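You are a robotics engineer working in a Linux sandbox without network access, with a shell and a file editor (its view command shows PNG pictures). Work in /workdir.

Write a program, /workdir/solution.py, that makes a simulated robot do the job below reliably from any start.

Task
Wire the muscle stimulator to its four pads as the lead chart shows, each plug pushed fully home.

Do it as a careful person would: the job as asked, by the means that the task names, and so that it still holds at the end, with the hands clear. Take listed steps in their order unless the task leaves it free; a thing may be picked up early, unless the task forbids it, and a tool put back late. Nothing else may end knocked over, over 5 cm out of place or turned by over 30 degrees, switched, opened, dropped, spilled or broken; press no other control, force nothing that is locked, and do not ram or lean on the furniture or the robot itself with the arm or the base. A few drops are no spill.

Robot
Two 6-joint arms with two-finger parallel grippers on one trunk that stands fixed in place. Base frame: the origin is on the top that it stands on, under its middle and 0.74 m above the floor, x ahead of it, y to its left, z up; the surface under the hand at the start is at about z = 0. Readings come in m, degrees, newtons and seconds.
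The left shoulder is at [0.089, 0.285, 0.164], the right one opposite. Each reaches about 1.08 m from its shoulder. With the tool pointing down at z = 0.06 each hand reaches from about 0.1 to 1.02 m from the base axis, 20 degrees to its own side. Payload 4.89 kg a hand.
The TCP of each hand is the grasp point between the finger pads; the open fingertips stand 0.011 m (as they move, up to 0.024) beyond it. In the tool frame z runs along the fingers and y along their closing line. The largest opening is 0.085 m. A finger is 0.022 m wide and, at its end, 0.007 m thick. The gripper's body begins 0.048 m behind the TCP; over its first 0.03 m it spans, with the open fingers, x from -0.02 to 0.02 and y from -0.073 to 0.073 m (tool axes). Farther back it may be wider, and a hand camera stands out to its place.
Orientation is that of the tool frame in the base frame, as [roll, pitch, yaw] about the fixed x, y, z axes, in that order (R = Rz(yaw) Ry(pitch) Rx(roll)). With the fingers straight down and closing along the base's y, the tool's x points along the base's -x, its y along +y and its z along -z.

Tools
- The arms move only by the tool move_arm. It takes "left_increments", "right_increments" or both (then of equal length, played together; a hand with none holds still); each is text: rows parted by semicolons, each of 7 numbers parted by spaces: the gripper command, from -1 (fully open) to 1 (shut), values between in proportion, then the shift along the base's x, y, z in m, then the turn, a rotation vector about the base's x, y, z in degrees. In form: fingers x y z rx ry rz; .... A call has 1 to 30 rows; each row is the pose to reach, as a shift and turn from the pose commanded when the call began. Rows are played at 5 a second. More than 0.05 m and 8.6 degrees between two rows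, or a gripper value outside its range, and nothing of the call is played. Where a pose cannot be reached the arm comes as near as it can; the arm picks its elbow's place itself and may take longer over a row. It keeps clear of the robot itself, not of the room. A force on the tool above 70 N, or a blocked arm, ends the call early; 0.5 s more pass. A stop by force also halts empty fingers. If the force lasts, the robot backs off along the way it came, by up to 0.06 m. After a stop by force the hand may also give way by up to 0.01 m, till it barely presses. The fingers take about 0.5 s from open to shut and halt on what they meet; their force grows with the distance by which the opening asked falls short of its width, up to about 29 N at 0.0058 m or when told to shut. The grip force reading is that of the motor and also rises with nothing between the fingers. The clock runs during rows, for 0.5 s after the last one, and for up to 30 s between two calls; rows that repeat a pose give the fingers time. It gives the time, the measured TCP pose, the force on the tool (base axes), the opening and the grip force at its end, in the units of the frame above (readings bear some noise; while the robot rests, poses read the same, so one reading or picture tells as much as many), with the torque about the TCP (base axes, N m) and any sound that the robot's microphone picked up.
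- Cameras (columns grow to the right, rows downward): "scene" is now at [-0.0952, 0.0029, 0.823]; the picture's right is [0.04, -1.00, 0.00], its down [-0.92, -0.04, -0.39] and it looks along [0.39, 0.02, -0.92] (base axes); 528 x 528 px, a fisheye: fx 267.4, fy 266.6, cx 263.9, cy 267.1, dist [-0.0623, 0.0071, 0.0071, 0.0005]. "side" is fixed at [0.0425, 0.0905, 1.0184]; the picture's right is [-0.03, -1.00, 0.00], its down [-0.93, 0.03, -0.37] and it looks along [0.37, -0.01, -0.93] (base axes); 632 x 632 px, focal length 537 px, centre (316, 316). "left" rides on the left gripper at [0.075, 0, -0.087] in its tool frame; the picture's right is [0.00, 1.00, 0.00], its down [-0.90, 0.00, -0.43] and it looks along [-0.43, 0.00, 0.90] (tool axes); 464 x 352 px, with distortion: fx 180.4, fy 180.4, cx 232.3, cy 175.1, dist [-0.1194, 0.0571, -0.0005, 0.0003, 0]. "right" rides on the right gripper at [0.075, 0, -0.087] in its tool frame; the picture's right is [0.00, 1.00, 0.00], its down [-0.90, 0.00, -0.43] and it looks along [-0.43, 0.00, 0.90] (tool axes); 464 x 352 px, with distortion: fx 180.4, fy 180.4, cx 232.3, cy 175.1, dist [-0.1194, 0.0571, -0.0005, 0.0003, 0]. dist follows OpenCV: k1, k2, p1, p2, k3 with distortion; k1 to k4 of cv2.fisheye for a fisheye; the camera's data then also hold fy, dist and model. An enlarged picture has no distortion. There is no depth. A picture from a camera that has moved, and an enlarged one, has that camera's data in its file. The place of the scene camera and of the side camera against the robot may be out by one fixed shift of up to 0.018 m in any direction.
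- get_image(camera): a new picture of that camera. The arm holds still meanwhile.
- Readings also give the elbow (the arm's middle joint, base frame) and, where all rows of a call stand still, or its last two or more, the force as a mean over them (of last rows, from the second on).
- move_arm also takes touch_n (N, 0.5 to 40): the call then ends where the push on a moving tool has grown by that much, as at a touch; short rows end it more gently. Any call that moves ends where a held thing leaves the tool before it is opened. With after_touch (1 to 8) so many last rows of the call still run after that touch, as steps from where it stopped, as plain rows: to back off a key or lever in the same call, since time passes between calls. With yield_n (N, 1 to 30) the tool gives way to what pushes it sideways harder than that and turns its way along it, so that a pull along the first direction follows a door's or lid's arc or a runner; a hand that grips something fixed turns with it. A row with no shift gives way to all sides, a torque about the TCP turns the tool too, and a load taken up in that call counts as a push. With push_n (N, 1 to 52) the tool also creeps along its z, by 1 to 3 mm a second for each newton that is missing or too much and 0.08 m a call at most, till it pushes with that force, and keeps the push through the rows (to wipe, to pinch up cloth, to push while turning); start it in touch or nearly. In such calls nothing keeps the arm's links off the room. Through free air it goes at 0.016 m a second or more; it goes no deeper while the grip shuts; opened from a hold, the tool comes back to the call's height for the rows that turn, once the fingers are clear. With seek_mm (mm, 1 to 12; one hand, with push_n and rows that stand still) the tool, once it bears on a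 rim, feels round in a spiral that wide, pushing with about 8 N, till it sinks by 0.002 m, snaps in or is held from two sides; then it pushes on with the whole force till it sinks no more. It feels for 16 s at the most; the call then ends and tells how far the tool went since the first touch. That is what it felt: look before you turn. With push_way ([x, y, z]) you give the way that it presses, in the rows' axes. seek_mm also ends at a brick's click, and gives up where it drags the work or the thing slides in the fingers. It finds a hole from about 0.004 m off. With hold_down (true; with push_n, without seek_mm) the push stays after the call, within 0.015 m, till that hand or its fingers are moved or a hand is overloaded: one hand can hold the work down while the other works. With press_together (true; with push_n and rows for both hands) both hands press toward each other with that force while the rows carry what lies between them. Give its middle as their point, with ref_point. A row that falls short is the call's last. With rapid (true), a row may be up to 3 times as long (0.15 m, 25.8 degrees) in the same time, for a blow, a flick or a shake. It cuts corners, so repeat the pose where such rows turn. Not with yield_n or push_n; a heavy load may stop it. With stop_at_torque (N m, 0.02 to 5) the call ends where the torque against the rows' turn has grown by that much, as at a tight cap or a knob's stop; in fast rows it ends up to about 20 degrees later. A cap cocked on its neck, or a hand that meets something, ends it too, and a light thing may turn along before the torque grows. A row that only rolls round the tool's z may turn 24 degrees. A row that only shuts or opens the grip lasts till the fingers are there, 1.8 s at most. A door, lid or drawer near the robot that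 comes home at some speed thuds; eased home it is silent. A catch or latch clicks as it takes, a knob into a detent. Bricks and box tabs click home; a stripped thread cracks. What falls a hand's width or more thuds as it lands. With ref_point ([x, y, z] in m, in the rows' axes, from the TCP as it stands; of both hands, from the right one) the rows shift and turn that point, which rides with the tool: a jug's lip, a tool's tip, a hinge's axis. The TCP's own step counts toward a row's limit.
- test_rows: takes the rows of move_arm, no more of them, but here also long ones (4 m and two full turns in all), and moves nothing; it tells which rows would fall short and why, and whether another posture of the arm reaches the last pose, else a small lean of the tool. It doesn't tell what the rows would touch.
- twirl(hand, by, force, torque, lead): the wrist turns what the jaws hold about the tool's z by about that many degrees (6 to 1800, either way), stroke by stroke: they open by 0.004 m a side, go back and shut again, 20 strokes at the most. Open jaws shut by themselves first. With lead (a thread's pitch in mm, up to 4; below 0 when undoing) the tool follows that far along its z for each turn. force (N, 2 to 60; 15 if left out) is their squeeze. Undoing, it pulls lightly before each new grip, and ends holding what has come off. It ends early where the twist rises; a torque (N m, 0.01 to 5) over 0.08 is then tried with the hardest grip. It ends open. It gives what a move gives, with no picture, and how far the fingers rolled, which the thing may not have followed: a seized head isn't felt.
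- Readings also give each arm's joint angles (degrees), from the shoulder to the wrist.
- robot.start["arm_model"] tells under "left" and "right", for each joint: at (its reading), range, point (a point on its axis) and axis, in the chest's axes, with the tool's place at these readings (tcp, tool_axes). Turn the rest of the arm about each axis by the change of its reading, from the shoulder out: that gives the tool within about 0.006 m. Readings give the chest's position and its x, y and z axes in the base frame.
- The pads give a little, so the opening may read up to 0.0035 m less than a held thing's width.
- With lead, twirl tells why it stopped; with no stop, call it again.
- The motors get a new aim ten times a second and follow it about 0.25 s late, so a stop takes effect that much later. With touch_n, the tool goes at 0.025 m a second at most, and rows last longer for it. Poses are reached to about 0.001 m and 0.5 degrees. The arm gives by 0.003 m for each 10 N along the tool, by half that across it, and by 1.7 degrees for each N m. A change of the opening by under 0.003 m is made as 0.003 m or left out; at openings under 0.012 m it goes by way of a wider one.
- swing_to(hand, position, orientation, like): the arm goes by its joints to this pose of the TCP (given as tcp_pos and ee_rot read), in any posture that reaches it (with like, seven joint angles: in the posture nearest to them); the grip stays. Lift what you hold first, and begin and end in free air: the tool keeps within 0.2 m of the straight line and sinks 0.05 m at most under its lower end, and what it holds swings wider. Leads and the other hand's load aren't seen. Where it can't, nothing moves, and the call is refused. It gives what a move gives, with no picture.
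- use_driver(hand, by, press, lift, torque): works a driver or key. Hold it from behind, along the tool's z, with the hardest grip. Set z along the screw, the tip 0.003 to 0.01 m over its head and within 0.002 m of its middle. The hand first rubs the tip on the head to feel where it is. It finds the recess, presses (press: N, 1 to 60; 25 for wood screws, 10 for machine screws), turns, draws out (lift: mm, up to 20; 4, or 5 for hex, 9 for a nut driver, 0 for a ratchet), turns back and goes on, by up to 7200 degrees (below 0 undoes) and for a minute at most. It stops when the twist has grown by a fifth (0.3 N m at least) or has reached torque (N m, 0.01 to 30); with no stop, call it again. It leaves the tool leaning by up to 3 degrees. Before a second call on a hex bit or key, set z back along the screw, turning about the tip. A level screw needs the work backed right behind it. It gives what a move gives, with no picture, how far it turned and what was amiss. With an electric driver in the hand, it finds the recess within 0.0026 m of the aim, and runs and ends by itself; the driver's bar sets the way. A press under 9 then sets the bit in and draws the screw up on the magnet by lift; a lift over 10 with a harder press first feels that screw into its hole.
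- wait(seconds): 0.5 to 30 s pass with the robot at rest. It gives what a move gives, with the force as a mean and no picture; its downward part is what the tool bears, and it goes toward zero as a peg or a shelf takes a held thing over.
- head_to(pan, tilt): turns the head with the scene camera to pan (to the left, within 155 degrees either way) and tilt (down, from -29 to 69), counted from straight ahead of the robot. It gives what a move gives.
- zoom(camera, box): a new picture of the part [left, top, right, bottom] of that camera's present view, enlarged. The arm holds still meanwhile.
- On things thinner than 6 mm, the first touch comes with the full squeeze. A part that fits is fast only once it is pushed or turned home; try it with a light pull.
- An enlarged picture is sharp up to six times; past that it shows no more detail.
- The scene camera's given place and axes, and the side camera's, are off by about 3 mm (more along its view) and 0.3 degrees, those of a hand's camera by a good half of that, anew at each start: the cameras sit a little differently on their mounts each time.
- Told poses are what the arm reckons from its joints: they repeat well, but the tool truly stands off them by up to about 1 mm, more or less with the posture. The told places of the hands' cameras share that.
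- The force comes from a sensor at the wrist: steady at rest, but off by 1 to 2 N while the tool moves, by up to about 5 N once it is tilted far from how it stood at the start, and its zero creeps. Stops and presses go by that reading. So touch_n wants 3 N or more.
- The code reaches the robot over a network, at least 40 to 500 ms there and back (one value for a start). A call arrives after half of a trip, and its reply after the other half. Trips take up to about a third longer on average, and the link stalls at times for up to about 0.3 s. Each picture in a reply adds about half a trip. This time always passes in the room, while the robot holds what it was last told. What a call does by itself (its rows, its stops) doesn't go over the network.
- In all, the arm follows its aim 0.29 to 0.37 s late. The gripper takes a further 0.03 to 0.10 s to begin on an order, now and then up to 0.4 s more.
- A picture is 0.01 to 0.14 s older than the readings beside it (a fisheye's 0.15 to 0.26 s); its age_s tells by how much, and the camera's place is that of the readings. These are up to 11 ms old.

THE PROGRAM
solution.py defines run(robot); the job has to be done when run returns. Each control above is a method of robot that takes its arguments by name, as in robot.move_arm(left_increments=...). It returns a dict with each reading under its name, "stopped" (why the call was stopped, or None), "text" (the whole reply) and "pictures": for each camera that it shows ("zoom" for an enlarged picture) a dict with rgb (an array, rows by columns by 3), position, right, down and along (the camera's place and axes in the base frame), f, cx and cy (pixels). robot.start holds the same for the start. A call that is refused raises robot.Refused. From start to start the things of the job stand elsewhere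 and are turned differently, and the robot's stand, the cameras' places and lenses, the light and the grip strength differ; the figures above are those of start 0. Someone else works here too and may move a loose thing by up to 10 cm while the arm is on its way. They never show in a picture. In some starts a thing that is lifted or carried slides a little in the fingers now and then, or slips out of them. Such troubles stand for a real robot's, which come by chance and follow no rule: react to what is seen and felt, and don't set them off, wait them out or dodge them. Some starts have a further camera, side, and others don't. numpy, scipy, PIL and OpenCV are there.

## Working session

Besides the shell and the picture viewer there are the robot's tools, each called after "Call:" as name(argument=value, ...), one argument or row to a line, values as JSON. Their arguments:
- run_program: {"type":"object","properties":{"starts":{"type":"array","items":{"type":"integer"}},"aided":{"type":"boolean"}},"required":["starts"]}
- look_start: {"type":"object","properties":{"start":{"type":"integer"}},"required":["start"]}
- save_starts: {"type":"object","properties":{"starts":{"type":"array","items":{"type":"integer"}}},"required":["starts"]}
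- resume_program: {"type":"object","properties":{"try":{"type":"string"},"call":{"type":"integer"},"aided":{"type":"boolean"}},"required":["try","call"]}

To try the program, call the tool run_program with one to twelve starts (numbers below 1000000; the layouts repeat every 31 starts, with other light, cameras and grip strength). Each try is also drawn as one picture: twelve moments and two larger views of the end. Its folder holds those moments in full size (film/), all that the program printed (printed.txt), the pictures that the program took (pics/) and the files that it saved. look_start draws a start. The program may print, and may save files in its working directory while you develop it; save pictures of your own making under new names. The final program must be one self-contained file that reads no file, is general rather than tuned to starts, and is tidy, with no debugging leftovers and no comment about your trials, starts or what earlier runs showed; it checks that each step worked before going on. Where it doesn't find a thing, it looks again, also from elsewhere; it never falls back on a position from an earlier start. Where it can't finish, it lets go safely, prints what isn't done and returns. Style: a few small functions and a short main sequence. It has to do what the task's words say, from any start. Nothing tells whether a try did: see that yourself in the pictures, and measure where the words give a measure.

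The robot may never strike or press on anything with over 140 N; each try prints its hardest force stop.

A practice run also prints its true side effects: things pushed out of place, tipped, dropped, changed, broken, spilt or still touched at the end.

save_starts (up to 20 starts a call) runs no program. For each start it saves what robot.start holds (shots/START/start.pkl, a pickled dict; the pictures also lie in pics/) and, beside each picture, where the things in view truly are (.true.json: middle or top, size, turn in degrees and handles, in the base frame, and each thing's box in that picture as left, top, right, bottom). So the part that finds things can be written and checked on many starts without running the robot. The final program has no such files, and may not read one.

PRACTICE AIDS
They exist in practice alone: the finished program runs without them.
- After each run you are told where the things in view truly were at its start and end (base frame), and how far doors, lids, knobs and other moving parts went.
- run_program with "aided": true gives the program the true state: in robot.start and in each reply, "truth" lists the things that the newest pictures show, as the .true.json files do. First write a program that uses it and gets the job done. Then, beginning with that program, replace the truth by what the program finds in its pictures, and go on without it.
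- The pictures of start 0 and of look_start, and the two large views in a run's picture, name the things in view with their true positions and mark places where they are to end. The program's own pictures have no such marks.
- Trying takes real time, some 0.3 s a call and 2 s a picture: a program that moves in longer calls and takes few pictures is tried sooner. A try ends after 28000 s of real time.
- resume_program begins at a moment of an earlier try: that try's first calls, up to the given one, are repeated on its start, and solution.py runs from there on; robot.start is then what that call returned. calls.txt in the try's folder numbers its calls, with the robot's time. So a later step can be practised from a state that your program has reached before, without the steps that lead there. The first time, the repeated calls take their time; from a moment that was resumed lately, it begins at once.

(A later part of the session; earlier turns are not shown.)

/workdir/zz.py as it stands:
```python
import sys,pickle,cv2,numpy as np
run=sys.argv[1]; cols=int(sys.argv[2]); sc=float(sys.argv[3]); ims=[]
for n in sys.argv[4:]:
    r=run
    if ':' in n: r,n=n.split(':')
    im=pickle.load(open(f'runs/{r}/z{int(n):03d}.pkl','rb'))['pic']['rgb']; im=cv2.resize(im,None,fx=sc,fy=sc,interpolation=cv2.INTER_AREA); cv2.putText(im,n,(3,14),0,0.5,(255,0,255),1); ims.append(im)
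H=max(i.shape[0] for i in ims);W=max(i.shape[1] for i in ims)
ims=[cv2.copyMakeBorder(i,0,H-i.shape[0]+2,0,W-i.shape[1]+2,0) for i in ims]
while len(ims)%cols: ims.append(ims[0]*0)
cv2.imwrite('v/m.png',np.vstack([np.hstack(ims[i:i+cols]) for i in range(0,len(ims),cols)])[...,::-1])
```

View /workdir/v/m.png

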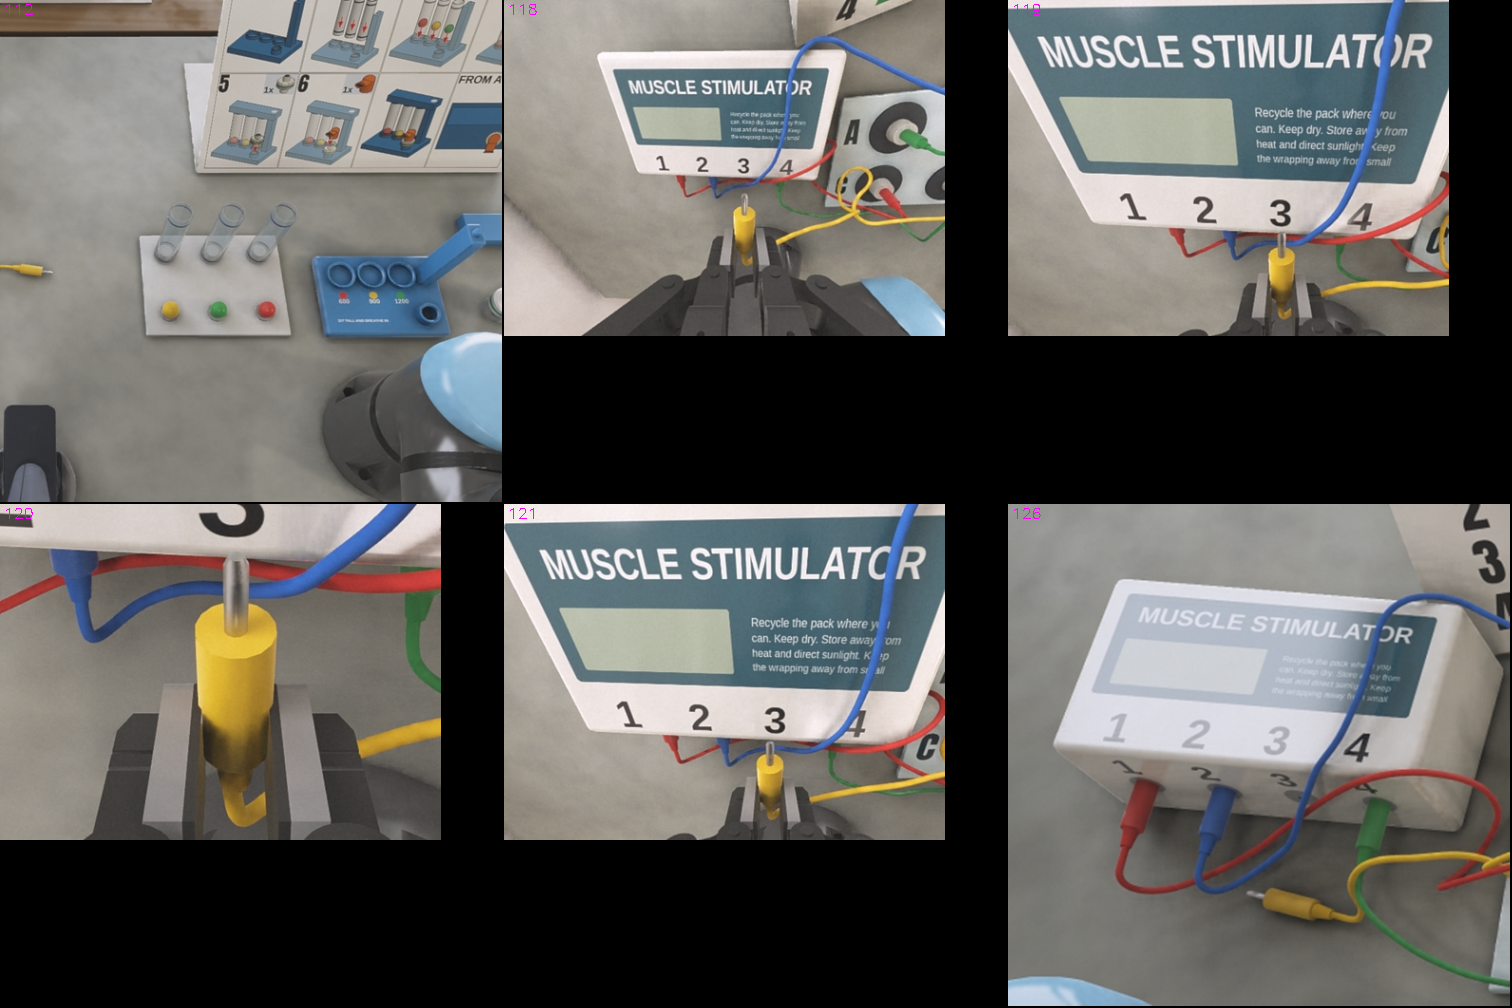

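```bash
cd /workdir; python zz.py 054_start206 3 1.1 117 120 122; grep -hB1 "'aside'" runs/04[5-8]*/log.txt runs/05[24]*/log.txt | grep -v "^--" | sed -E 's/array|np.float64|[][(),]//g' | paste - - | awk '{print $2, $3, $4, $5, $10,$11,$12}' > a.txt; wc -l a.txt; awk '{print $1}' a.txt | sort -n | awk '{a[NR]=$1} END{print a[1],a[2],a[3],a[5],a[int(NR*0.02)],a[int(NR*0.05)],a[int(NR*0.1)],a[int(NR*0.5)]}'; awk '$1<0.68 || $2>1.0 || $2<-1.0' a.txt
```

```text
525 a.txt
0.39 0.4 0.41 0.44 0.47 0.52 0.56 0.7
0.66 0.1756 -0.5868 0.099 0.59 0.84 0.2
0.56 -0.3309 -0.6903 -0.19 1.53 1.83 -0.3
0.59 -1.8899 0.9393 -0.0705 0.25 0.2 -1.9
0.44 -0.3127 0.2314 -0.1788 -0.36 -0.11 -0.3
0.61 0.7119 -1.5861 -0.2139 1.58 1.68 0.7
0.76 -1.9058 1.1379 -0.2746 0.55 0.55 -1.9
0.67 -1.2006 -1.5151 -0.0999 1.5 1.7 -1.2
0.62 0.5167 0.3821 -0.3575 -0.97 -0.77 0.5
0.67 0.1239 0.2314 -0.1751 -0.23 -0.28 0.1
0.68 -1.1534 -2.031 -0.0976 1.75 1.55 -1.2
0.6 0.6992 -0.2205 -0.3269 -0.48 -0.33 0.7
0.66 -0.1875 -0.513 -0.1144 0.51 0.46 -0.2
0.68 -1.199 0.2401 0.0049 0.22 0.17 -1.2
0.51 -0.401 -1.2147 -0.0031 0.3 0.2 -0.4
0.61 -1.6576 -1.2461 -0.1171 1.46 1.21 -1.7
0.5 -0.8567 0.0874 -0.3714 -0.77 -0.52 -0.9
0.63 0.8248 1.0619 -0.4051 -1.3 -1.2 0.8
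0.73 1.7163 0.6438 -0.36 -1.32 -1.32 1.7
0.67 -0.2057 -0.1095 0.1116 0.11 0.11 -0.2
0.66 0.5525 0.9612 -0.0983 -0.85 -0.9 0.6
0.53 0.9009 1.2751 -0.1776 -1.27 -1.67 0.9
0.53 0.7305 -1.0825 0.0699 -0.59 -1.04 0.7
0.65 -0.1943 0.4418 0.0373 -0.44 -0.29 -0.2
0.63 1.3985 0.4489 -0.1458 -0.74 -0.44 1.4
0.74 1.4798 0.1331 -0.1612 -1.26 -1.31 1.5
0.5 0.6106 0.3928 0.0161 0.78 0.53 0.6
0.55 -0.5965 1.5648 0.049 -1.56 -1.16 -0.6
0.67 0.1421 -0.2887 -0.0276 -1.05 -1.15 0.1
0.65 0.6695 1.7675 -0.3165 -1.63 -1.33 0.7
0.64 1.2358 1.6551 -0.1588 -1.76 -1.76 1.2
0.72 1.0134 0.0252 -0.2858 -0.03 -0.03 1.0
0.64 0.0687 0.0188 0.0342 -0.02 -0.22 0.1
0.54 1.0776 0.8563 -0.0442 -1.07 -1.27 1.1
0.62 0.4916 0.7368 -0.1649 -0.73 -0.68 0.5
0.67 1.5956 0.8734 -0.3159 -1.55 -1.5 1.6
0.53 0.3163 -0.4029 -0.2692 0.07 0.17 0.3
0.6 -0.2593 -0.8591 -0.1637 0.86 1.06 -0.3
0.61 -0.2313 1.5907 0.0317 -0.53 -0.68 -0.2
0.65 -0.0268 0.1201 -0.0607 0.92 1.02 -0.0
0.61 0.1097 0.8855 -0.1481 -0.89 -0.59 0.1
0.59 0.5561 0.6569 -0.2182 -1.24 -1.24 0.6
0.59 0.3199 0.9405 0.0474 -0.94 -0.54 0.3
0.52 0.7165 1.3183 0.033 -1.86 -1.51 0.7
0.64 0.0248 0.4325 -0.271 0.25 0.4 0.0
0.67 1.32 -0.7092 -0.1422 -1.01 -1.06 1.3
0.6 1.0865 -0.8605 -0.3587 -0.34 -0.44 1.1
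0.66 0.08 0.1225 0.0489 0.77 0.77 0.1
0.66 0.3695 -0.0514 -0.2986 -0.48 -0.43 0.4
0.66 -0.8237 -0.298 -0.011 -0.01 -0.31 -0.8
0.69 -1.7366 0.2319 0.0707 0.74 0.84 -1.7
0.5 0.0052 0.001 0.0212 0.84 0.94 0.0
0.57 0.0453 -0.1911 -0.1581 0.19 0.59 0.0
0.61 -2.1721 -0.7093 0.0353 1.78 1.58 -2.2
0.7 -1.0473 -0.8576 -0.071 -0.35 -0.35 -1.0
0.45 -0.5386 -0.0396 0.0517 -0.24 -0.19 -0.5
0.59 -0.7617 -0.8311 -0.1683 0.63 0.43 -0.8
0.62 -0.3694 -0.4042 -0.0878 0.4 0.4 -0.4
0.73 -1.3389 0.4409 -0.2046 -0.04 0.01 -1.3
0.63 3.9078 0.2316 -0.366 0.38 0.38 3.9
0.65 -0.14 -0.0265 0.1014 0.03 -0.02 -0.1
0.62 -0.424 -0.5671 -0.0831 0.54 0.34 -0.4
0.57 -0.3716 -0.7129 -0.086 0.64 0.69 -0.4
0.74 -1.3437 0.044 -0.2923 0.21 0.21 -1.3
0.55 -0.2314 0.5328 -0.0911 -0.57 -0.57 -0.2
0.56 0.4047 0.0431 -0.0565 -0.04 0.26 0.4
0.61 0.8306 1.4349 -0.0555 -1.18 -0.83 0.8
0.66 0.6309 0.7156 0.087 -0.22 -0.37 0.6
0.62 0.2831 -1.0773 -0.1767 1.08 0.98 0.3
0.63 0.5415 1.0154 -0.3663 -0.03 -0.03 0.5
0.66 -0.2432 -1.1828 -0.2155 -0.26 0.04 -0.2
0.72 -1.0176 0.2454 -0.2279 -0.34 -0.34 -1.0
0.5 -1.0179 -0.2435 -0.2069 0.31 0.21 -1.0
0.73 -1.1651 0.0277 -0.1763 -0.47 -0.47 -1.2
0.62 0.0355 0.7511 -0.3102 -0.85 -0.9 0.0
0.63 -0.3199 0.5322 -0.0694 -0.53 -0.33 -0.3
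0.62 -0.2038 -0.0783 -0.0253 -0.25 -0.0 -0.2
0.66 0.3519 -0.5323 -0.015 0.53 0.63 0.4
0.56 0.4458 0.2939 0.0856 0.34 0.64 0.4
0.73 1.1959 -1.1698 -0.0894 -0.76 -0.76 1.2
0.63 0.533 1.7809 -0.0878 -1.78 -1.98 0.5
0.52 1.2361 -1.3725 -0.064 -0.6 -0.8 1.2
0.56 0.1725 -0.6181 -0.0003 0.62 0.42 0.2
0.39 -0.5224 -0.8102 0.0784 1.23 0.78 -0.5
0.62 1.6136 -0.9493 -0.1618 -0.78 -0.93 1.6
0.63 0.6587 0.6264 -0.0744 -1.89 -1.79 0.7
0.64 -0.4407 1.7173 -0.0661 -1.71 -1.81 -0.4
0.6 1.2675 -1.2218 -0.1603 -0.59 -0.84 1.3
0.6 -0.9825 -0.1452 -0.0954 0.12 0.17 -1.0
0.7 -1.3158 -1.0113 -0.2561 1.13 1.08 -1.3
0.64 1.6587 0.0819 -0.453 1.0 1.0 1.7
0.59 -0.3142 0.0028 -0.0614 -0.0 0.15 -0.3
0.64 -0.5634 0.293 0.002 -0.15 -0.2 -0.6
0.65 -0.8987 -1.2294 -0.2289 1.63 1.58 -0.9
0.51 0.3046 -0.1211 0.0663 -0.32 -0.27 0.3
0.44 -0.8367 0.478 0.238 -0.9 -0.85 -0.8
0.48 0.0534 -0.7289 0.139 -0.12 -0.62 0.1
0.63 1.2294 -0.1567 -0.0768 0.16 0.11 1.2
0.64 -0.5458 0.2758 -0.324 0.07 0.12 -0.5
0.67 0.4808 -0.4855 0.0355 0.49 0.24 0.5
0.66 -0.2146 0.1012 -0.0831 -0.1 0.15 -0.2
0.63 0.0556 0.0796 0.113 0.51 0.21 0.1
0.51 0.0697 0.6025 0.0259 -0.6 0.05 0.1
0.74 1.7245 1.2 -0.1081 -1.15 -1.3 1.7
0.47 0.1429 -1.1985 0.1262 1.2 0.55 0.1
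0.64 0.5557 -0.1893 -0.1728 0.64 0.74 0.6
0.63 0.4204 0.4363 -0.0626 -0.7 -0.6 0.4
0.53 0.0928 0.0292 -0.1212 -1.27 -1.12 0.1
0.73 2.4991 0.7344 -0.0439 -0.73 -0.53 2.5
0.62 -0.2996 -2.0157 -0.0173 1.48 1.38 -0.3
0.55 1.1201 0.9054 -0.4406 0.17 0.37 1.1
0.55 0.9744 1.7207 -0.1174 -0.95 -0.9 1.0
0.6 -0.1227 -0.182 -0.2052 -0.72 -0.67 -0.1
0.64 0.6395 0.2569 -0.2659 0.52 0.67 0.6
0.68 1.0079 0.692 -0.0966 -0.23 -0.18 1.0
0.67 0.6345 -1.2102 -0.1015 1.21 1.26 0.6
0.4 2.701 0.2171 0.0286 1.04 1.04 2.7
0.67 0.4213 -0.5444 -0.3917 0.55 0.55 0.4
0.66 1.0694 1.0637 -0.2047 -0.51 -0.46 1.1
0.54 0.6726 -0.0871 0.03 1.17 1.02 0.7
0.61 0.4541 1.44 -0.0349 -1.44 -1.64 0.5
0.67 -0.2766 0.9725 -0.1249 0.14 0.24 -0.3
0.66 -0.1065 0.203 -0.053 -0.2 -0.2 -0.1
0.63 0.6615 1.4403 -0.111 -1.64 -1.69 0.7
0.65 0.8427 0.3812 -0.3825 0.34 0.34 0.8
0.69 1.1586 -0.5541 -0.1377 0.41 0.41 1.2
0.65 -0.2105 0.5508 -0.1822 -0.41 -0.41 -0.2
0.61 0.2588 -1.9015 -0.0854 1.9 1.7 0.3
0.62 -0.5601 0.8506 -0.0944 0.85 0.6 -0.6
0.67 -1.1649 0.5772 -0.0686 -0.1 -0.0 -1.2
0.53 -1.3779 2.2627 0.009 -0.0 0.1 -1.4
0.63 0.4343 0.0213 -0.237 -0.02 -0.07 0.4
0.67 -1.2714 0.8754 -0.2998 -0.95 -0.9 -1.3
0.49 -1.0553 -0.3351 0.327 1.26 1.66 -1.1
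0.62 -0.1788 1.5519 -0.1147 -0.84 -0.79 -0.2
0.65 1.2806 1.7538 0.0127 -1.6 -1.65 1.3
0.6 0.1309 1.3335 -0.1587 -1.33 -1.28 0.1
0.65 -0.5077 -0.1861 -0.0711 -1.1 -1.1 -0.5
0.55 1.2686 0.3515 -0.2091 -1.45 -1.45 1.3
0.69 1.0178 0.0329 -0.2659 -0.03 -0.03 1.0
0.64 0.2645 1.465 -0.2211 -1.5 -1.45 0.3
0.53 0.3259 0.2004 -0.342 -0.01 0.19 0.3
0.53 0.5547 0.206 -0.029 -0.21 -0.76 0.6
0.74 1.0588 0.043 0.1394 -1.26 -1.26 1.1
0.61 -0.1907 1.6209 -0.1279 -1.26 -1.16 -0.2
0.68 1.3385 1.6843 -0.153 -1.57 -1.62 1.3
0.56 0.2882 1.7678 -0.0138 -1.53 -1.63 0.3
0.59 0.6269 1.1354 0.0169 -0.33 -0.28 0.6
0.46 -0.4281 -0.453 0.0032 0.39 0.39 -0.4
0.67 0.5461 -0.0623 -0.1695 0.06 0.21 0.5
0.61 -0.0171 1.373 -0.346 -1.16 -1.06 -0.0
0.66 0.6197 0.2149 0.0051 -0.17 -0.22 0.6
0.71 1.222 0.4029 -0.2398 -0.06 -0.11 1.2
0.63 0.3838 -1.2152 0.0782 1.22 0.87 0.4
0.5 -0.7741 0.2381 -0.0557 0.63 0.58 -0.8
0.53 0.0765 0.8985 0.1286 -0.84 -0.74 0.1
0.77 1.1098 0.3568 -0.1769 -1.58 -1.63 1.1
0.67 0.1907 -0.1946 -0.0999 0.19 -0.01 0.2
0.64 0.4168 -0.1223 -0.0077 0.12 0.22 0.4
0.76 1.507 -0.1915 -0.2019 -1.09 -1.09 1.5
0.57 0.3401 -0.8689 0.1269 -0.39 -0.69 0.3
0.53 1.3184 -0.1427 -0.2434 -1.02 -1.42 1.3
0.64 0.5056 1.3938 -0.126 -1.39 -1.49 0.5
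0.67 1.1684 -1.0945 -0.1247 -0.39 -0.39 1.2
0.44 1.2944 -0.5427 0.0105 0.94 0.89 1.3
0.57 0.2644 -0.9029 -0.0925 -0.11 -0.21 0.3
0.67 1.3068 -1.2041 0.0215 -0.27 -0.47 1.3
0.67 0.0225 -0.0651 0.0288 -0.4 -0.45 0.0
0.57 0.7972 -0.3701 -0.0412 0.37 0.62 0.8
0.53 0.9603 0.3436 -0.2516 0.28 0.38 1.0
0.66 1.2303 -1.1417 -0.1634 -0.32 -0.37 1.2
0.57 0.3303 -0.9543 -0.1466 0.62 0.57 0.3
0.57 -0.2888 0.2705 -0.1692 1.47 1.57 -0.3
0.63 0.3245 -0.3596 -0.0637 0.36 0.41 0.3
0.7 -1.1666 -1.6393 0.0835 1.29 1.44 -1.2
0.52 -2.0013 -0.9707 -0.0154 1.64 1.54 -2.0
0.66 0.242 -0.1499 -0.0245 1.69 1.74 0.2
0.61 -0.7488 0.318 0.012 -0.09 -0.19 -0.7
0.65 -0.8931 -2.4668 0.0814 2.11 2.06 -0.9
0.56 0.0891 0.4271 -0.0807 1.63 1.73 0.1
0.44 0.4837 1.2719 -0.3863 -1.1 -0.95 0.5
0.73 1.6256 0.4478 -0.0538 -2.12 -2.12 1.6
0.66 0.1119 -0.2682 0.0552 0.27 -0.23 0.1
0.76 2.3185 1.5319 -0.1949 -2.04 -2.09 2.3
0.49 -0.4219 1.2133 0.1082 -1.21 -0.76 -0.4
0.59 1.2546 -0.6182 -0.1502 -0.15 -0.55 1.3
0.6 -0.8937 -1.0575 -0.3438 1.15 1.3 -0.9
0.66 0.26 -1.1978 -0.3448 1.19 1.29 0.3
0.77 -1.1995 1.3456 -0.3986 -0.05 0.05 -1.2
0.67 -0.8934 0.4667 -0.0422 0.57 0.87 -0.9
0.61 0.2623 -0.9341 0.0137 0.93 0.73 0.3
0.57 -0.7524 0.5609 -0.1054 0.17 0.02 -0.8
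0.63 -1.123 1.8681 -0.2621 -0.64 -0.59 -1.1
0.55 -0.0803 -1.3403 -0.1341 1.34 1.54 -0.1
0.62 -1.0735 1.4175 -0.016 0.12 0.27 -1.1
0.5 -0.8448 -1.3072 -0.2274 1.53 1.73 -0.8
0.57 0.9838 0.5031 -0.4068 -0.12 -0.22 1.0
0.73 1.3405 -1.5935 -0.1587 -0.27 -0.27 1.3
0.8 1.6219 -1.4418 -0.1302 0.52 0.52 1.6
0.63 0.3136 -0.0857 -0.0945 0.09 0.04 0.3
0.7 1.508 0.4217 -0.0021 -0.38 -0.33 1.5
0.67 1.0601 -0.1117 0.0789 -1.49 -1.44 1.1
0.64 0.2489 0.1851 -0.2538 -0.18 -0.23 0.2
0.52 -0.852 -0.5587 0.2043 0.35 0.3 -0.9
0.6 -0.5509 -0.5824 -0.291 -1.03 -0.98 -0.6
0.63 0.8018 1.4025 -0.189 -1.16 -1.16 0.8
0.62 0.5675 0.7577 -0.1761 -0.58 -0.33 0.6
0.56 0.4774 -0.0509 -0.1633 0.58 0.83 0.5
0.55 0.4875 1.145 -0.0762 -1.11 -1.16 0.5
0.68 1.0327 -1.5524 -0.0027 0.24 0.14 1.0
0.77 1.258 0.5351 -0.0399 -1.12 -1.22 1.3
0.59 -2.5336 -2.3201 0.0931 1.26 1.21 -2.5
0.55 -1.1132 0.4261 0.0827 0.78 0.68 -1.1
0.64 0.0241 -0.3763 -0.2648 0.79 0.99 0.0
0.68 -1.8394 0.2402 -0.1495 1.51 1.56 -1.8
0.64 0.3533 -0.471 -0.3496 0.47 0.47 0.4
0.64 -0.8195 0.0434 -0.3363 0.43 0.43 -0.8
0.67 0.2412 0.0895 -0.086 -0.09 -0.09 0.2
0.72 -1.3066 0.113 -0.1981 -0.66 -0.66 -1.3
0.64 0.3715 -0.4055 -0.0618 0.41 0.91 0.4
0.62 -0.9714 0.1824 0.1137 0.72 1.07 -1.0
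0.61 1.1801 0.369 -0.2134 0.47 0.47 1.2
0.65 0.8272 0.8949 -0.1888 -0.89 -0.79 0.8
0.61 1.7344 0.6368 -0.0491 -1.43 -1.43 1.7
0.5 2.2366 0.1314 -0.0534 -1.13 -1.18 2.2
0.41 0.154 0.3901 0.0648 -0.39 -1.19 0.2
0.66 0.5803 -0.5396 0.0019 -0.65 -0.9 0.6
0.59 0.1163 -0.4174 0.0513 0.42 0.27 0.1
0.6 0.5575 -0.2458 -0.0816 0.51 0.46 0.6
0.72 1.2123 0.6591 -0.4185 -1.25 -1.25 1.2
0.49 0.9995 1.4669 -0.3825 -1.53 -1.33 1.0
0.67 0.1401 0.073 -0.0629 -0.07 -0.07 0.1
0.68 1.2618 -0.6574 -0.0905 0.58 0.58 1.3
0.66 1.5334 -0.9354 -0.1536 -0.23 -0.13 1.5
0.53 -0.2248 1.1568 0.3597 -1.29 -1.19 -0.2
0.61 0.9255 1.9329 -0.1067 -1.93 -1.93 0.9
0.55 1.3835 0.0618 -0.2727 -0.64 -0.64 1.4
```

View /workdir/v/m.png

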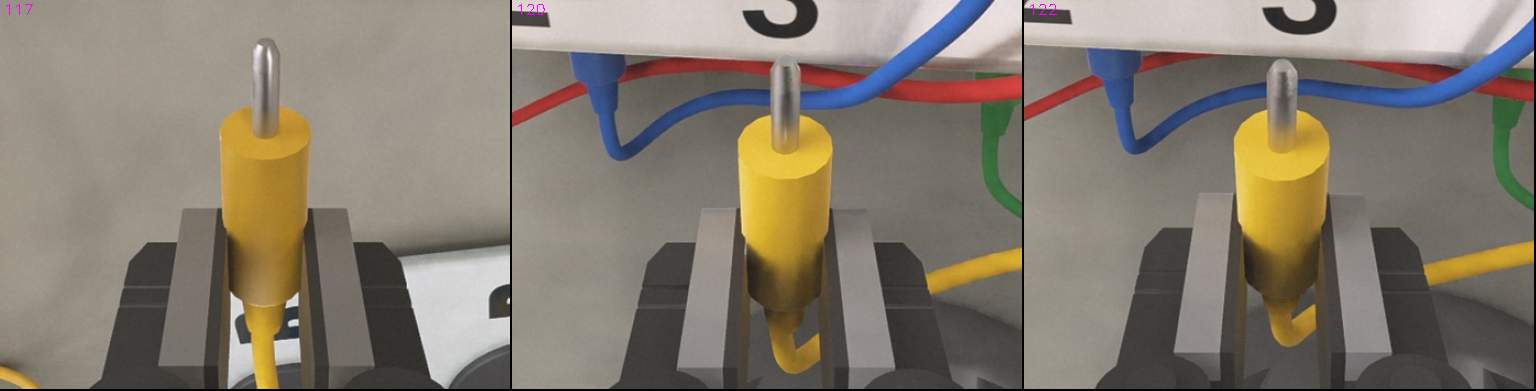

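```bash
cd /workdir && wc -l src/*.py && cat src/p0_head.py src/p3_scene.py
```

```text
    93 src/p0_head.py
   385 src/p1_vision.py
   201 src/p2_arm.py
   379 src/p3_scene.py
   513 src/p4_plugs.py
   446 src/p5_cords.py
   144 src/p6_main.py
  2161 total
"""Wire the muscle stimulator to its four pads as the lead chart shows.

The head camera reads the chart, and surveys the table again before each step. A step seats one plug: first
a lead's pad end, then its output end, while the other hand holds the stimulator down. Each hand aims with its
own camera, and a plug counts as home once it is heard to snap in. Other steps make room: they carry a lead to
a free place, free one that lies under the stimulator, slide the stimulator back a little, or draw a wired cord
off the robot. Lengths are in m, angles in degrees.
"""
from contextlib import suppress
from dataclasses import dataclass, field
from functools import partial
from itertools import islice, permutations, product

import cv2
import numpy as np
from numpy.lib.stride_tricks import sliding_window_view
from scipy import ndimage
from scipy.optimize import least_squares
from scipy.sparse.csgraph import dijkstra
from scipy.spatial import cKDTree
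from scipy.spatial.distance import cdist
from scipy.spatial.transform import Rotation

X, Y, UP = np.eye(3)

HUES = {'red': -30, 'blue': 113, 'yellow': -80, 'green': -163}
CHROMA = {'red': 0.8, 'blue': 0.75, 'yellow': 0.9, 'green': 0.47}
GLYPHS = {'A': '0698880 0799991 0898992 0995993 2993993 3992994 4991895 5995996 6999997 7972698 8950498',
          'B': '7999871 8997997 8980898 8980897 8998992 8998994 8980898 8980799 9970898 9999996 8999861',
          'C': '0589851 5999996 8981899 8980899 8980344 8980000 8970676 9970898 9981998 6999996 0589851',
          'D': '8898861 8999997 8980899 8980799 8980899 8980898 8980898 8980898 9980898 9999995 9999861'}
LETTER_SPOTS = np.stack(np.meshgrid(np.arange(-23, 24) / 21, np.arange(-26, 27) / 33), -1)

PIN, BODY, PLUG_RADIUS, FILLET, CORD = 0.014, 0.0282, 0.006, 0.001, 0.5
SLEEVE, SLEEVE_RADII = 0.01, (0.004, 0.0028)
BOARD, BOARD_TOP = (-0.075, 0.075, -0.11, 0.11), 0.008
DISC_RADIUS, DISC_TOP, HOLE_RADIUS = 0.0289, 0.01, 0.0023
PADS = np.array([[u, v, 0.028] for u in (0.037, -0.037) for v in (0.045, -0.045)])
CASE, CASE_TOP = (-0.055, 0.055, -0.1, 0.1), 0.074
LABEL, DISPLAY = (-0.02, 0.0435, -0.0878, 0.0878), (-0.0136, 0.0152, -0.0002, 0.08)
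SOCKETS = np.array([[-0.055, v, 0.036] for v in (0.066, 0.022, -0.022, -0.066)])
HOME = 0.002
THINGS = {'pad': 'pad board', 'output': 'muscle stimulator'}
SHAPES = {'pad': (BOARD, BOARD_TOP), 'output': (CASE, CASE_TOP)}


class Trouble(Exception):
    """A step did not work."""


FAILURES = Trouble, ValueError, cv2.error  # A picture that shows too little can also make a fit fail.


# ---------------------------------------------------------------- geometry

def unit(v):
    return v / np.linalg.norm(v, axis=-1, keepdims=True)


def turn(axis, degrees):
    return Rotation.from_rotvec(np.asarray(axis) * degrees, degrees=True).as_matrix()


def angle_of(R):
    return np.degrees(np.arccos(np.clip((np.trace(R) - 1) / 2, -1, 1)))


def heading(degrees):
    return turn(UP, degrees)[:, 0]


def tilted(pose):
    return turn(UP, pose[3]) @ turn([*pose[4:], 0, 0, 0][:3], 1)


def placed(pose, points):
    """Base-frame places of points of a thing whose pose is (x, y, z, yaw), or that with roll and pitch."""
    return np.asarray(points) @ tilted(pose).T + pose[:3]


def grid(low, high, step):
    """Points (x, y) of a rectangle, x along the rows."""
    return np.stack(np.meshgrid(*(np.arange(a, b + step / 2, step) for a, b in zip(low, high)), indexing='ij'), -1)


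def at_height(xy, z):
    return np.concatenate([xy, np.full(np.shape(xy)[:-1] + (1,), z)], -1)


def inside(u, v, box):
    return (u > box[0]) & (u < box[1]) & (v > box[2]) & (v < box[3])


# ---------------------------------------------------------------- the scene

@dataclass
class Lead:
    """A line of the chart, with the ends ('pad', 'output') that were put in and what has been tried so far.

    An end is done once it has been heard to snap in, unless it is seen to stand out by a gap afterwards.
    """
    colour: str
    output: int
    letter: str
    pad: int
    seated: set = field(default_factory=set)
    snapped: set = field(default_factory=set)
    gaps: dict = field(default_factory=dict)
    landings: list = field(default_factory=list)
    setbacks: list = field(default_factory=list)
    grips_tried: list = field(default_factory=list)
    braces_tried: list = field(default_factory=list)
    tries: int = 0
    snags: int = 0
    tugs: int = 0
    moved: bool = False

    def undone(self):
        return [end for end in THINGS if end not in self.snapped or self.gaps.get(end, 0) > HOME]

    def unplug(self, end):
        self.seated.discard(end)
        self.snapped.discard(end)
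        self.gaps.pop(end, None)


@dataclass
class Scene:
    """What the head camera shows. Marks are the points of the table that have a lead's colour."""
    eye: np.ndarray
    arms: dict
    leads: list
    poses: dict
    first: 'Scene' = None
    wall: float = 9.0
    clutter: np.ndarray = None
    tall: np.ndarray = None
    marks: dict = field(default_factory=dict)
    cords: dict = field(default_factory=dict)
    plugs: dict = field(default_factory=dict)
    obstacles: list = field(default_factory=list)
    braces: dict = field(default_factory=dict)

    def hole(self, lead, end):
        """Where this end of the lead belongs, and the way that it goes in."""
        pose = self.poses[end]
        if end == 'pad':
            return placed(pose, PADS[lead.pad]), -UP
        return placed(pose, SOCKETS[lead.output]), heading(pose[3])

    def by_the_board(self, xy):
        """Which places lie on the board's side of the table, and not on the stimulator's."""
        return abs(xy[..., 1] - self.poses['pad'][1]) < abs(xy[..., 1] - self.poses['output'][1])

    def lies_away(self, lead):
        return not len(self.marks[lead.colour]) or not self.by_the_board(self.marks[lead.colour].mean(0))

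    def seated_body(self, lead, end, length):
        hole, way = self.hole(lead, end)
        return hole - np.linspace(0.004, length, 8)[:, None] * way

    def anchor(self, lead):
        """Where the cord leaves the seated plug of a half-wired lead; None for any other lead."""
        return self.seated_body(lead, *lead.seated, BODY + SLEEVE)[-1] if len(lead.seated) == 1 else None

    def shadow(self, points):
        """The points of the table that these points hide from the head camera."""
        return (self.eye + (points - self.eye) * self.eye[2] / (self.eye[2] - points[..., 2:]))[..., :2]

    def cover(self, end):
        """The points of the table that the board or the stimulator stands on or hides."""
        box, top = SHAPES[end]
        return self.shadow(np.vstack([footprint(self.poses[end], box, z) for z in np.linspace(0, top, 5)]))

    def map_obstacles(self):
        """List what stands on the table, each as the points that it covers and its height."""
        board, case = self.poses['pad'], self.poses['output']
        found = [(self.clutter, 0.2), (self.tall, 0.32), (footprint(case, CASE), CASE_TOP), (footprint(board, BOARD), BOARD_TOP),
                 (np.vstack([ring(pad, 0.012, 12)[0] for pad in placed(board, PADS)]), PADS[0, 2])]
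        for lead in self.leads:
            for end in lead.seated.difference(lead.undone()):
                body = self.seated_body(lead, end, 0.045)
                found.append((np.vstack([ring(point, PLUG_RADIUS, 6)[0] for point in body]), body[-1, 2] + PLUG_RADIUS))
        self.obstacles = [(cKDTree(points[:, :2]), top) for points, top in found if len(points)]
        self.braces = {}

    def gap_to(self, balls):
        """The least gap between these balls and what stands on the table."""
        gaps = []
        for tree, top in self.obstacles:
            beside, above = tree.query(balls[:, :2])[0], balls[:, 2] - top
            gaps.append(np.where(beside < 0.0036, above, np.hypot(beside, np.maximum(above, 0))) - balls[:, 3])
        return np.min(gaps)


def footprint(pose, box, z=0):
    return placed(pose, at_height(grid(box[::2], box[1::2], 0.005), z).reshape(-1, 3))


def distance_to(xy, points, most=1.0):
    """How far each of the places xy lies from the nearest of the points, on the table."""
    if not len(points):
        return np.full(np.shape(xy)[:-1], most)
    tree = cKDTree(np.asarray(points)[:, :2])
    return np.minimum(tree.query(np.asarray(xy)[..., :2], distance_upper_bound=most)[0], most)


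def near(xy, points, distance):
    return distance_to(xy, points, distance) < distance


class Head:
    """The camera on the robot's head."""

    def __init__(self, robot):
        self.robot, self.lens, self.chart, self.first = robot, None, None, None
        self.shift, self.calibrated = np.zeros(3), False

    def corrected(self, pic):
        return dict(pic, position=pic['position'] + self.shift)

    def correct(self, shift):
        """Take the camera to stand off its told place by this shift, and forget what was surveyed before."""
        self.shift, self.first = shift, None
        self.lens, self.chart = self.corrected(self.lens), self.corrected(self.chart)

    def aim(self, pan):
        self.robot.head_to(pan=pan, tilt=67)
        self.lens = self.corrected(self.robot.get_image(camera='scene')['pictures']['scene'])

    def look(self, points):
        """An undistorted picture that takes in these points."""
        pixels = project(self.lens, points)
        middle, half = (pixels.min(0) + pixels.max(0)) / 2, np.ptp(pixels, axis=0).max() / 2
        box = np.clip([middle - half, middle + half], 0, self.lens['rgb'].shape[1::-1])
        return self.corrected(enlarged(self.robot, 'scene', box))

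    def look_over(self, xs, ys):
        return self.look([[x, y, 0] for x in np.linspace(*xs, 3) for y in np.linspace(*ys, 3)])

    def behind_chart(self, xy):
        """Which places on the table the chart hides."""
        sheet = np.linalg.inv(chart_sheet(find_bars(self.chart)))
        spots = cv2.perspectiveTransform(project(self.chart, at_height(xy, 0)), sheet)
        return inside(spots[..., 0], spots[..., 1], (-0.3, 1.3, -2.5, 3.6))


def find_wall(view, xy):
    """The y of the dark crease at the foot of a wall to the left, if there is one."""
    profile = np.median(view[xy[:, 0, 0] > 0.25].mean(-1), 0)
    dip = (ndimage.gaussian_filter1d(profile, 12) - ndimage.gaussian_filter1d(profile, 2)) * (xy[0, :, 1] > 0.5)
    return xy[0, dip.argmax(), 1] if dip.max() > 0.1 else 9.0


def large_parts(mask, gap, area, step):
    """The parts of a mask, joined over this gap, that cover at least this area."""
    parts, _ = ndimage.label(cv2.dilate(np.uint8(mask), disc(gap, step)))
    return (np.bincount(parts.ravel(), mask.ravel())[parts] * step ** 2 > area) & (parts > 0)


def long_parts(mask, gap, length, step):
    """The parts of a mask, joined over this gap, that reach over at least this length."""
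    parts, _ = ndimage.label(cv2.dilate(np.uint8(mask), disc(gap, step)))
    spans = [np.hypot(*(np.array(parts[box].shape) * step - gap)) for box in ndimage.find_objects(parts)]
    return np.array([0, *spans])[parts] > length


def find_clutter(view, step, known):
    """Mask of whatever else stands on the table, with all that it hides."""
    edges = (ndimage.gaussian_gradient_magnitude(view.mean(-1), 0.002 / step) > 15 * step) & ~known
    edges &= large_parts(edges, 0.012, 0.0006, step)
    border = int(0.05 / step)
    closed = cv2.morphologyEx(np.pad(np.uint8(edges), border), cv2.MORPH_CLOSE, disc(0.06, step))
    closed[-border:] = closed[:, :border] = 1
    filled = ndimage.binary_fill_holes(closed)[border:-border, border:-border]
    return filled & large_parts(filled, step, 0.003, step)


def find_flats(pics):
    """Poses of the board, which takes the leads' pad ends, and of the stimulator."""
    poses = {}
    for end, low, high, least in ('pad', (0.1, -0.3), (0.55, 0.6), 0.45), ('output', (0.2, -0.1), (0.5, 0.7), 0.35):
        found = (find_flat(pics, end, low, high, range(-most, most + 1, 3), least) for most in (45, 87))
        poses[end] = next((pose for pose in found if pose is not None), None)
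        if poses[end] is None:
            raise Trouble(f'the {THINGS[end]} is not in view')
    return poses


def find_leads(scene, masks, xy, step):
    """Note the marks, the cord and the loose plugs of each lead, each spot with the height of what it lies on."""
    board = scene.shadow(footprint(scene.poses['pad'], BOARD, BOARD_TOP))
    for colour, mask in masks.items():
        mask = mask * long_parts(mask > 0.5, 0.009, 0.044, step)
        scene.marks[colour], scene.cords[colour], scene.plugs[colour] = xy[mask > 0.5], [], []
        lead = next(lead for lead in scene.leads if lead.colour == colour)
        if len(scene.marks[colour]):
            crop = ndimage.find_objects(cv2.dilate(np.uint8(mask > 0.5), disc(0.02, step)))[0]
            seated = [spot for end in lead.seated for spot in scene.shadow(scene.seated_body(lead, end, 0.05))]
            cord = find_cord(mask[crop], xy[crop], step, range(0, 180, 10), 0.015)
            slant = (scene.marks[colour].mean(0) - scene.eye[:2]) / scene.eye[2]
            plugs = find_plugs(mask[crop], xy[crop], step, range(0, 360, 10), slant)
            scene.cords[colour] = [spot for spot in cord if not near(spot, seated, 0.05) and not near(spot, plugs, 0.03)]
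            scene.plugs[colour] = [plug for plug in plugs if not near(plug, seated, 0.02)][:2 - len(lead.seated)]
            for spot in scene.cords[colour] + scene.plugs[colour]:
                spot[2] = BOARD_TOP * near(spot, board, 0.004)


def check_seats(head, scene, end, leads):
    """Measure how deep these leads' plugs sit at this end; those that are gone count as loose again."""
    pose, box = scene.poses[end], BOARD if end == 'pad' else (-0.12, 0.06, -0.11, 0.11)
    pic = head.look(footprint(pose, box, 0.04))
    scene.poses[end] = fit_flat(pic, end, pose)
    for lead in leads:
        gap = seat_gap(pic, lead.colour, *scene.hole(lead, end))
        if gap is not None:
            lead.gaps[end] = gap
        elif not plug_before(pic, lead.colour, *scene.hole(lead, end)):
            lead.unplug(end)
    scene.poses[end] = pose


def map_table(scene, head, pics):
    """Find the leads, and what else stands on the table, in the head camera's pictures."""
    step = 0.0015
    xy = grid((0.0, -0.5), (0.66, 1.0), step)
    view = top_view(pics, at_height(xy, 0.004))
    scene.wall = find_wall(view, xy)
    bases = near(xy, scene.shadow(np.vstack([forward(hand, PARK)[2][:, :3] for hand in MIRROR])), 0.11)
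    post = near(xy, scene.shadow(POST_BALLS[[0, 1, 2, -1], :3]), 0.07)
    label = near(xy, scene.shadow(footprint(scene.poses['output'], LABEL, CASE_TOP)), 0.008)
    things = near(xy, np.vstack([scene.cover(end) for end in THINGS]), 0.025)
    masks = {colour: lead_mask(view, colour, step) * ~label for colour in HUES}
    masks['blue'] *= ~near(xy, scene.shadow(np.vstack([forward(hand, PARK)[2][3:, :3] for hand in MIRROR])), 0.085)
    coloured = cv2.dilate(np.uint8(sum(masks.values()) > 0.5), disc(0.022, step)) > 0
    chart = head.behind_chart(xy)
    clutter = chart | find_clutter(view, step, bases | post | things | coloured | (xy[..., 1] > scene.wall - 0.03))
    scene.clutter = xy[::4, ::4][clutter[::4, ::4]]
    scene.first = head.first = head.first or scene
    scene.clutter = np.unique(np.vstack([scene.clutter, scene.first.clutter]), axis=0)
    topless = scene.shadow(at_height(scene.clutter, 0.2))[:, 0] > xy[..., 0].max()  # Its top is not surveyed.
    scene.tall = scene.clutter[topless & ~near(scene.clutter, xy[::4, ::4][chart[::4, ::4]], 0.08)]
    find_leads(scene, {colour: mask * ~clutter * (xy[..., 1] < scene.wall + 0.01) for colour, mask in masks.items()},
               xy, step)
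    scene.map_obstacles()


def survey(head, arms, leads):
    """Find everything on the table; both arms have to be parked."""
    pics = [head.look_over((0.02, 0.66), (y - 0.24, y + 0.24)) for y in (-0.24, 0.22, 0.7)]
    scene = Scene(pics[0]['position'], arms, leads, find_flats(pics))
    popped = any('pop' in arm.heard for arm in arms.values())
    for end in THINGS:
        if doubtful := [lead for lead in leads if end in lead.seated and (popped or end in lead.undone())]:
            check_seats(head, scene, end, doubtful)
    for arm in arms.values():
        arm.heard = ''
    map_table(scene, head, pics)
    return scene


def look_at_chart(head):
    """An enlarged picture of the lead chart."""
    for y in (0.15, -0.1, 0.4, -0.35):
        wide = head.look_over((0.45, 0.9), (y - 0.28, y + 0.28))
        with suppress(Trouble):
            corners = np.float32([[[-0.4, -2.5], [1.4, -2.5], [-0.4, 4], [1.4, 4]]])
            pixels = cv2.perspectiveTransform(corners, chart_sheet(find_bars(wide)))[0] - [wide['cx'], wide['cy']]
            return head.look(wide['position'] + wide['along'] * wide['f'] + pixels @ [wide['right'], wide['down']])
    raise Trouble('the lead chart is not in view')


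def read_wiring(head):
    """The leads as the chart lists them, each with its output and its pad."""
    head.chart = look_at_chart(head)
    board = find_flats([head.look_over((0.02, 0.66), (y - 0.24, y + 0.24)) for y in (-0.1, 0.35)])['pad']
    letters = read_pads(head.look(footprint(board, 1.15 * np.array(BOARD))), board)
    return [Lead(colour, output, letter, letters.index(letter))
            for output, (colour, letter) in enumerate(read_chart(head.chart))]


# ---------------------------------------------------------------- keeping clear

def clearance(scene, hand, pose, alone=False):
    """The least gap, at this pose, between the arm and the scene, itself and (unless alone) the other arm."""
    q = inverse(hand, pose)
    if q is None:
        return -1
    (_, links, base), tool = forward(hand, q), hand_balls(pose)
    balls, wide = np.vstack([tool, links]), np.vstack([tool, links + LINK_CAPS])
    own = min(gaps_between(balls[:len(tool) + 6], base).min() - 0.032, gaps_between(tool, links[8:]).min() - 0.03,
              (LIMITS[2, 1] - 4.3 - q[2]) / 200)
    gaps = [strictly(own), scene.wall - 0.005 - (balls[:, 1] + balls[:, 3]).max(), scene.gap_to(wide),
            np.subtract(*np.vstack([tool[~FINGER_BALLS], wide[len(tool):]])[:, 2:].T).min() + 0.01,
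            gaps_between(balls, POST_BALLS).min()]
    if not alone:
        gaps.append(arms_apart(np.vstack([balls, base]), scene.arms[OTHER[hand]].balls)[0])
    return min(gaps)


def room(scene, hand, *poses):
    return min(clearance(scene, hand, pose) for pose in poses)


def best_of(options, gap_of, enough=0.015, least=0.002):
    """Of (cost, option) pairs, the option with the most room for its cost; None if none has room."""
    best, score = None, -np.inf
    for cost, option in sorted(options, key=lambda pair: pair[0]):
        if enough - cost <= score:
            break
        gap = min(gap_of(option), enough)
        if gap > least and gap - cost > score:
            best, score = option, gap - cost
    return best


def ways(arm, stops):
    """(cost, joint angles) of ways through these stops: direct, raised or swung out at the ends, or round by the front."""
    for detours in product([(0, 0), (0, 10), (0, 20), (0, 35), (15, 5), (30, 15)], repeat=2):
        first, last = (q - [out, up, 0, up / 2, 0, 0] for q, (out, up) in zip((stops[0], stops[-1]), detours))
        yield np.sum(detours) / 4000, [stops[0], first, *stops[1:-1], last, stops[-1]]
    ends = [forward(arm.hand, q)[0] for q in (stops[0], stops[-1])]
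    for *p, (_, R) in product((0.25, 0.37, 0.5), (-0.3, -0.15, 0, 0.15), (0.2, 0.3, 0.42), ends):
        hub = np.array(p) * MIRROR[arm.hand]
        if (q := inverse(arm.hand, (hub, R))) is not None:
            yield sum(np.linalg.norm(hub - end[0]) for end in ends) / 70, [stops[0], q, stops[-1]]


def travel(arm, scene, goal, via=(), step=0.045, least=-0.005):
    """Swing the arm to a pose by the shortest way that passes everything and leaves a held lead's cord slack."""
    stops = [inverse(arm.hand, pose) for pose in (arm.told, *via, goal)]
    stops[0] = arm.q if stops[0] is None else stops[0]
    if any(q is None for q in stops):
        raise Trouble(f'that is out of the {arm.hand} arm\'s reach')

    def path(corners):
        return [pose for a, b in zip(corners, corners[1:]) for pose in swung(arm.hand, a, b, step)] or [goal]

    def gap(corners):
        least_gap, floor = 1, min(arm.told[0][2], goal[0][2]) - 0.04
        for pose in path(corners):
            if least_gap > least and min(np.linalg.norm(pose[0] - end[0]) for end in (arm.told, goal)) > 0.03:
                slack = 1 if arm.anchor is None else CORD - np.linalg.norm(pose[0] - arm.anchor)
                least_gap = min(least_gap, clearance(scene, arm.hand, pose), pose[0][2] - floor, slack)
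        return least_gap
    corners = best_of(ways(arm, stops), gap, 0.02, least)
    if corners is None:
        raise Trouble(f'the {arm.hand} arm has no clear way there')
    arm.follow(path(corners))


def rise(arm, scene):
    """Raise the hand from among the wired cords. One that has caught on it is felt, and slackened till it drops off."""
    for roll in (0, 0, 20, -40, 0):
        p, R = arm.told
        lift, floor = max(0.26 - p[2], 0), min(clearance(scene, arm.hand, arm.told), 0) - 0.002
        tops = [(p + share * lift * (UP + ahead * X), turn(R[:, 0], roll) @ R)
                for share, ahead in product((1, 0.7, 0.4), (0, 0.3, 0.7))]
        top = next((top for top in tops if room(scene, arm.hand, *straight(arm.told, top, 0.02)) > floor), None)
        if top is None or lift < 0.02 or arm.play(straight(arm.told, top, 0.005), 30, touch_n=3.5) or not arm.stopped:
            return
        DEBUG.append(('caught', arm.told[0]))
        arm.play(straight(arm.told, between(arm.told, (p, R), min(0.04 / max(arm.told[0][2] - p[2], 0.001), 1)), 0.01))


def retire(arm, scene):
    """Take an empty hand to where it parks."""
    if any(lead.seated for lead in scene.leads):
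        rise(arm, scene)
    travel(arm, scene, forward(arm.hand, PARK)[0], least=-9)
```

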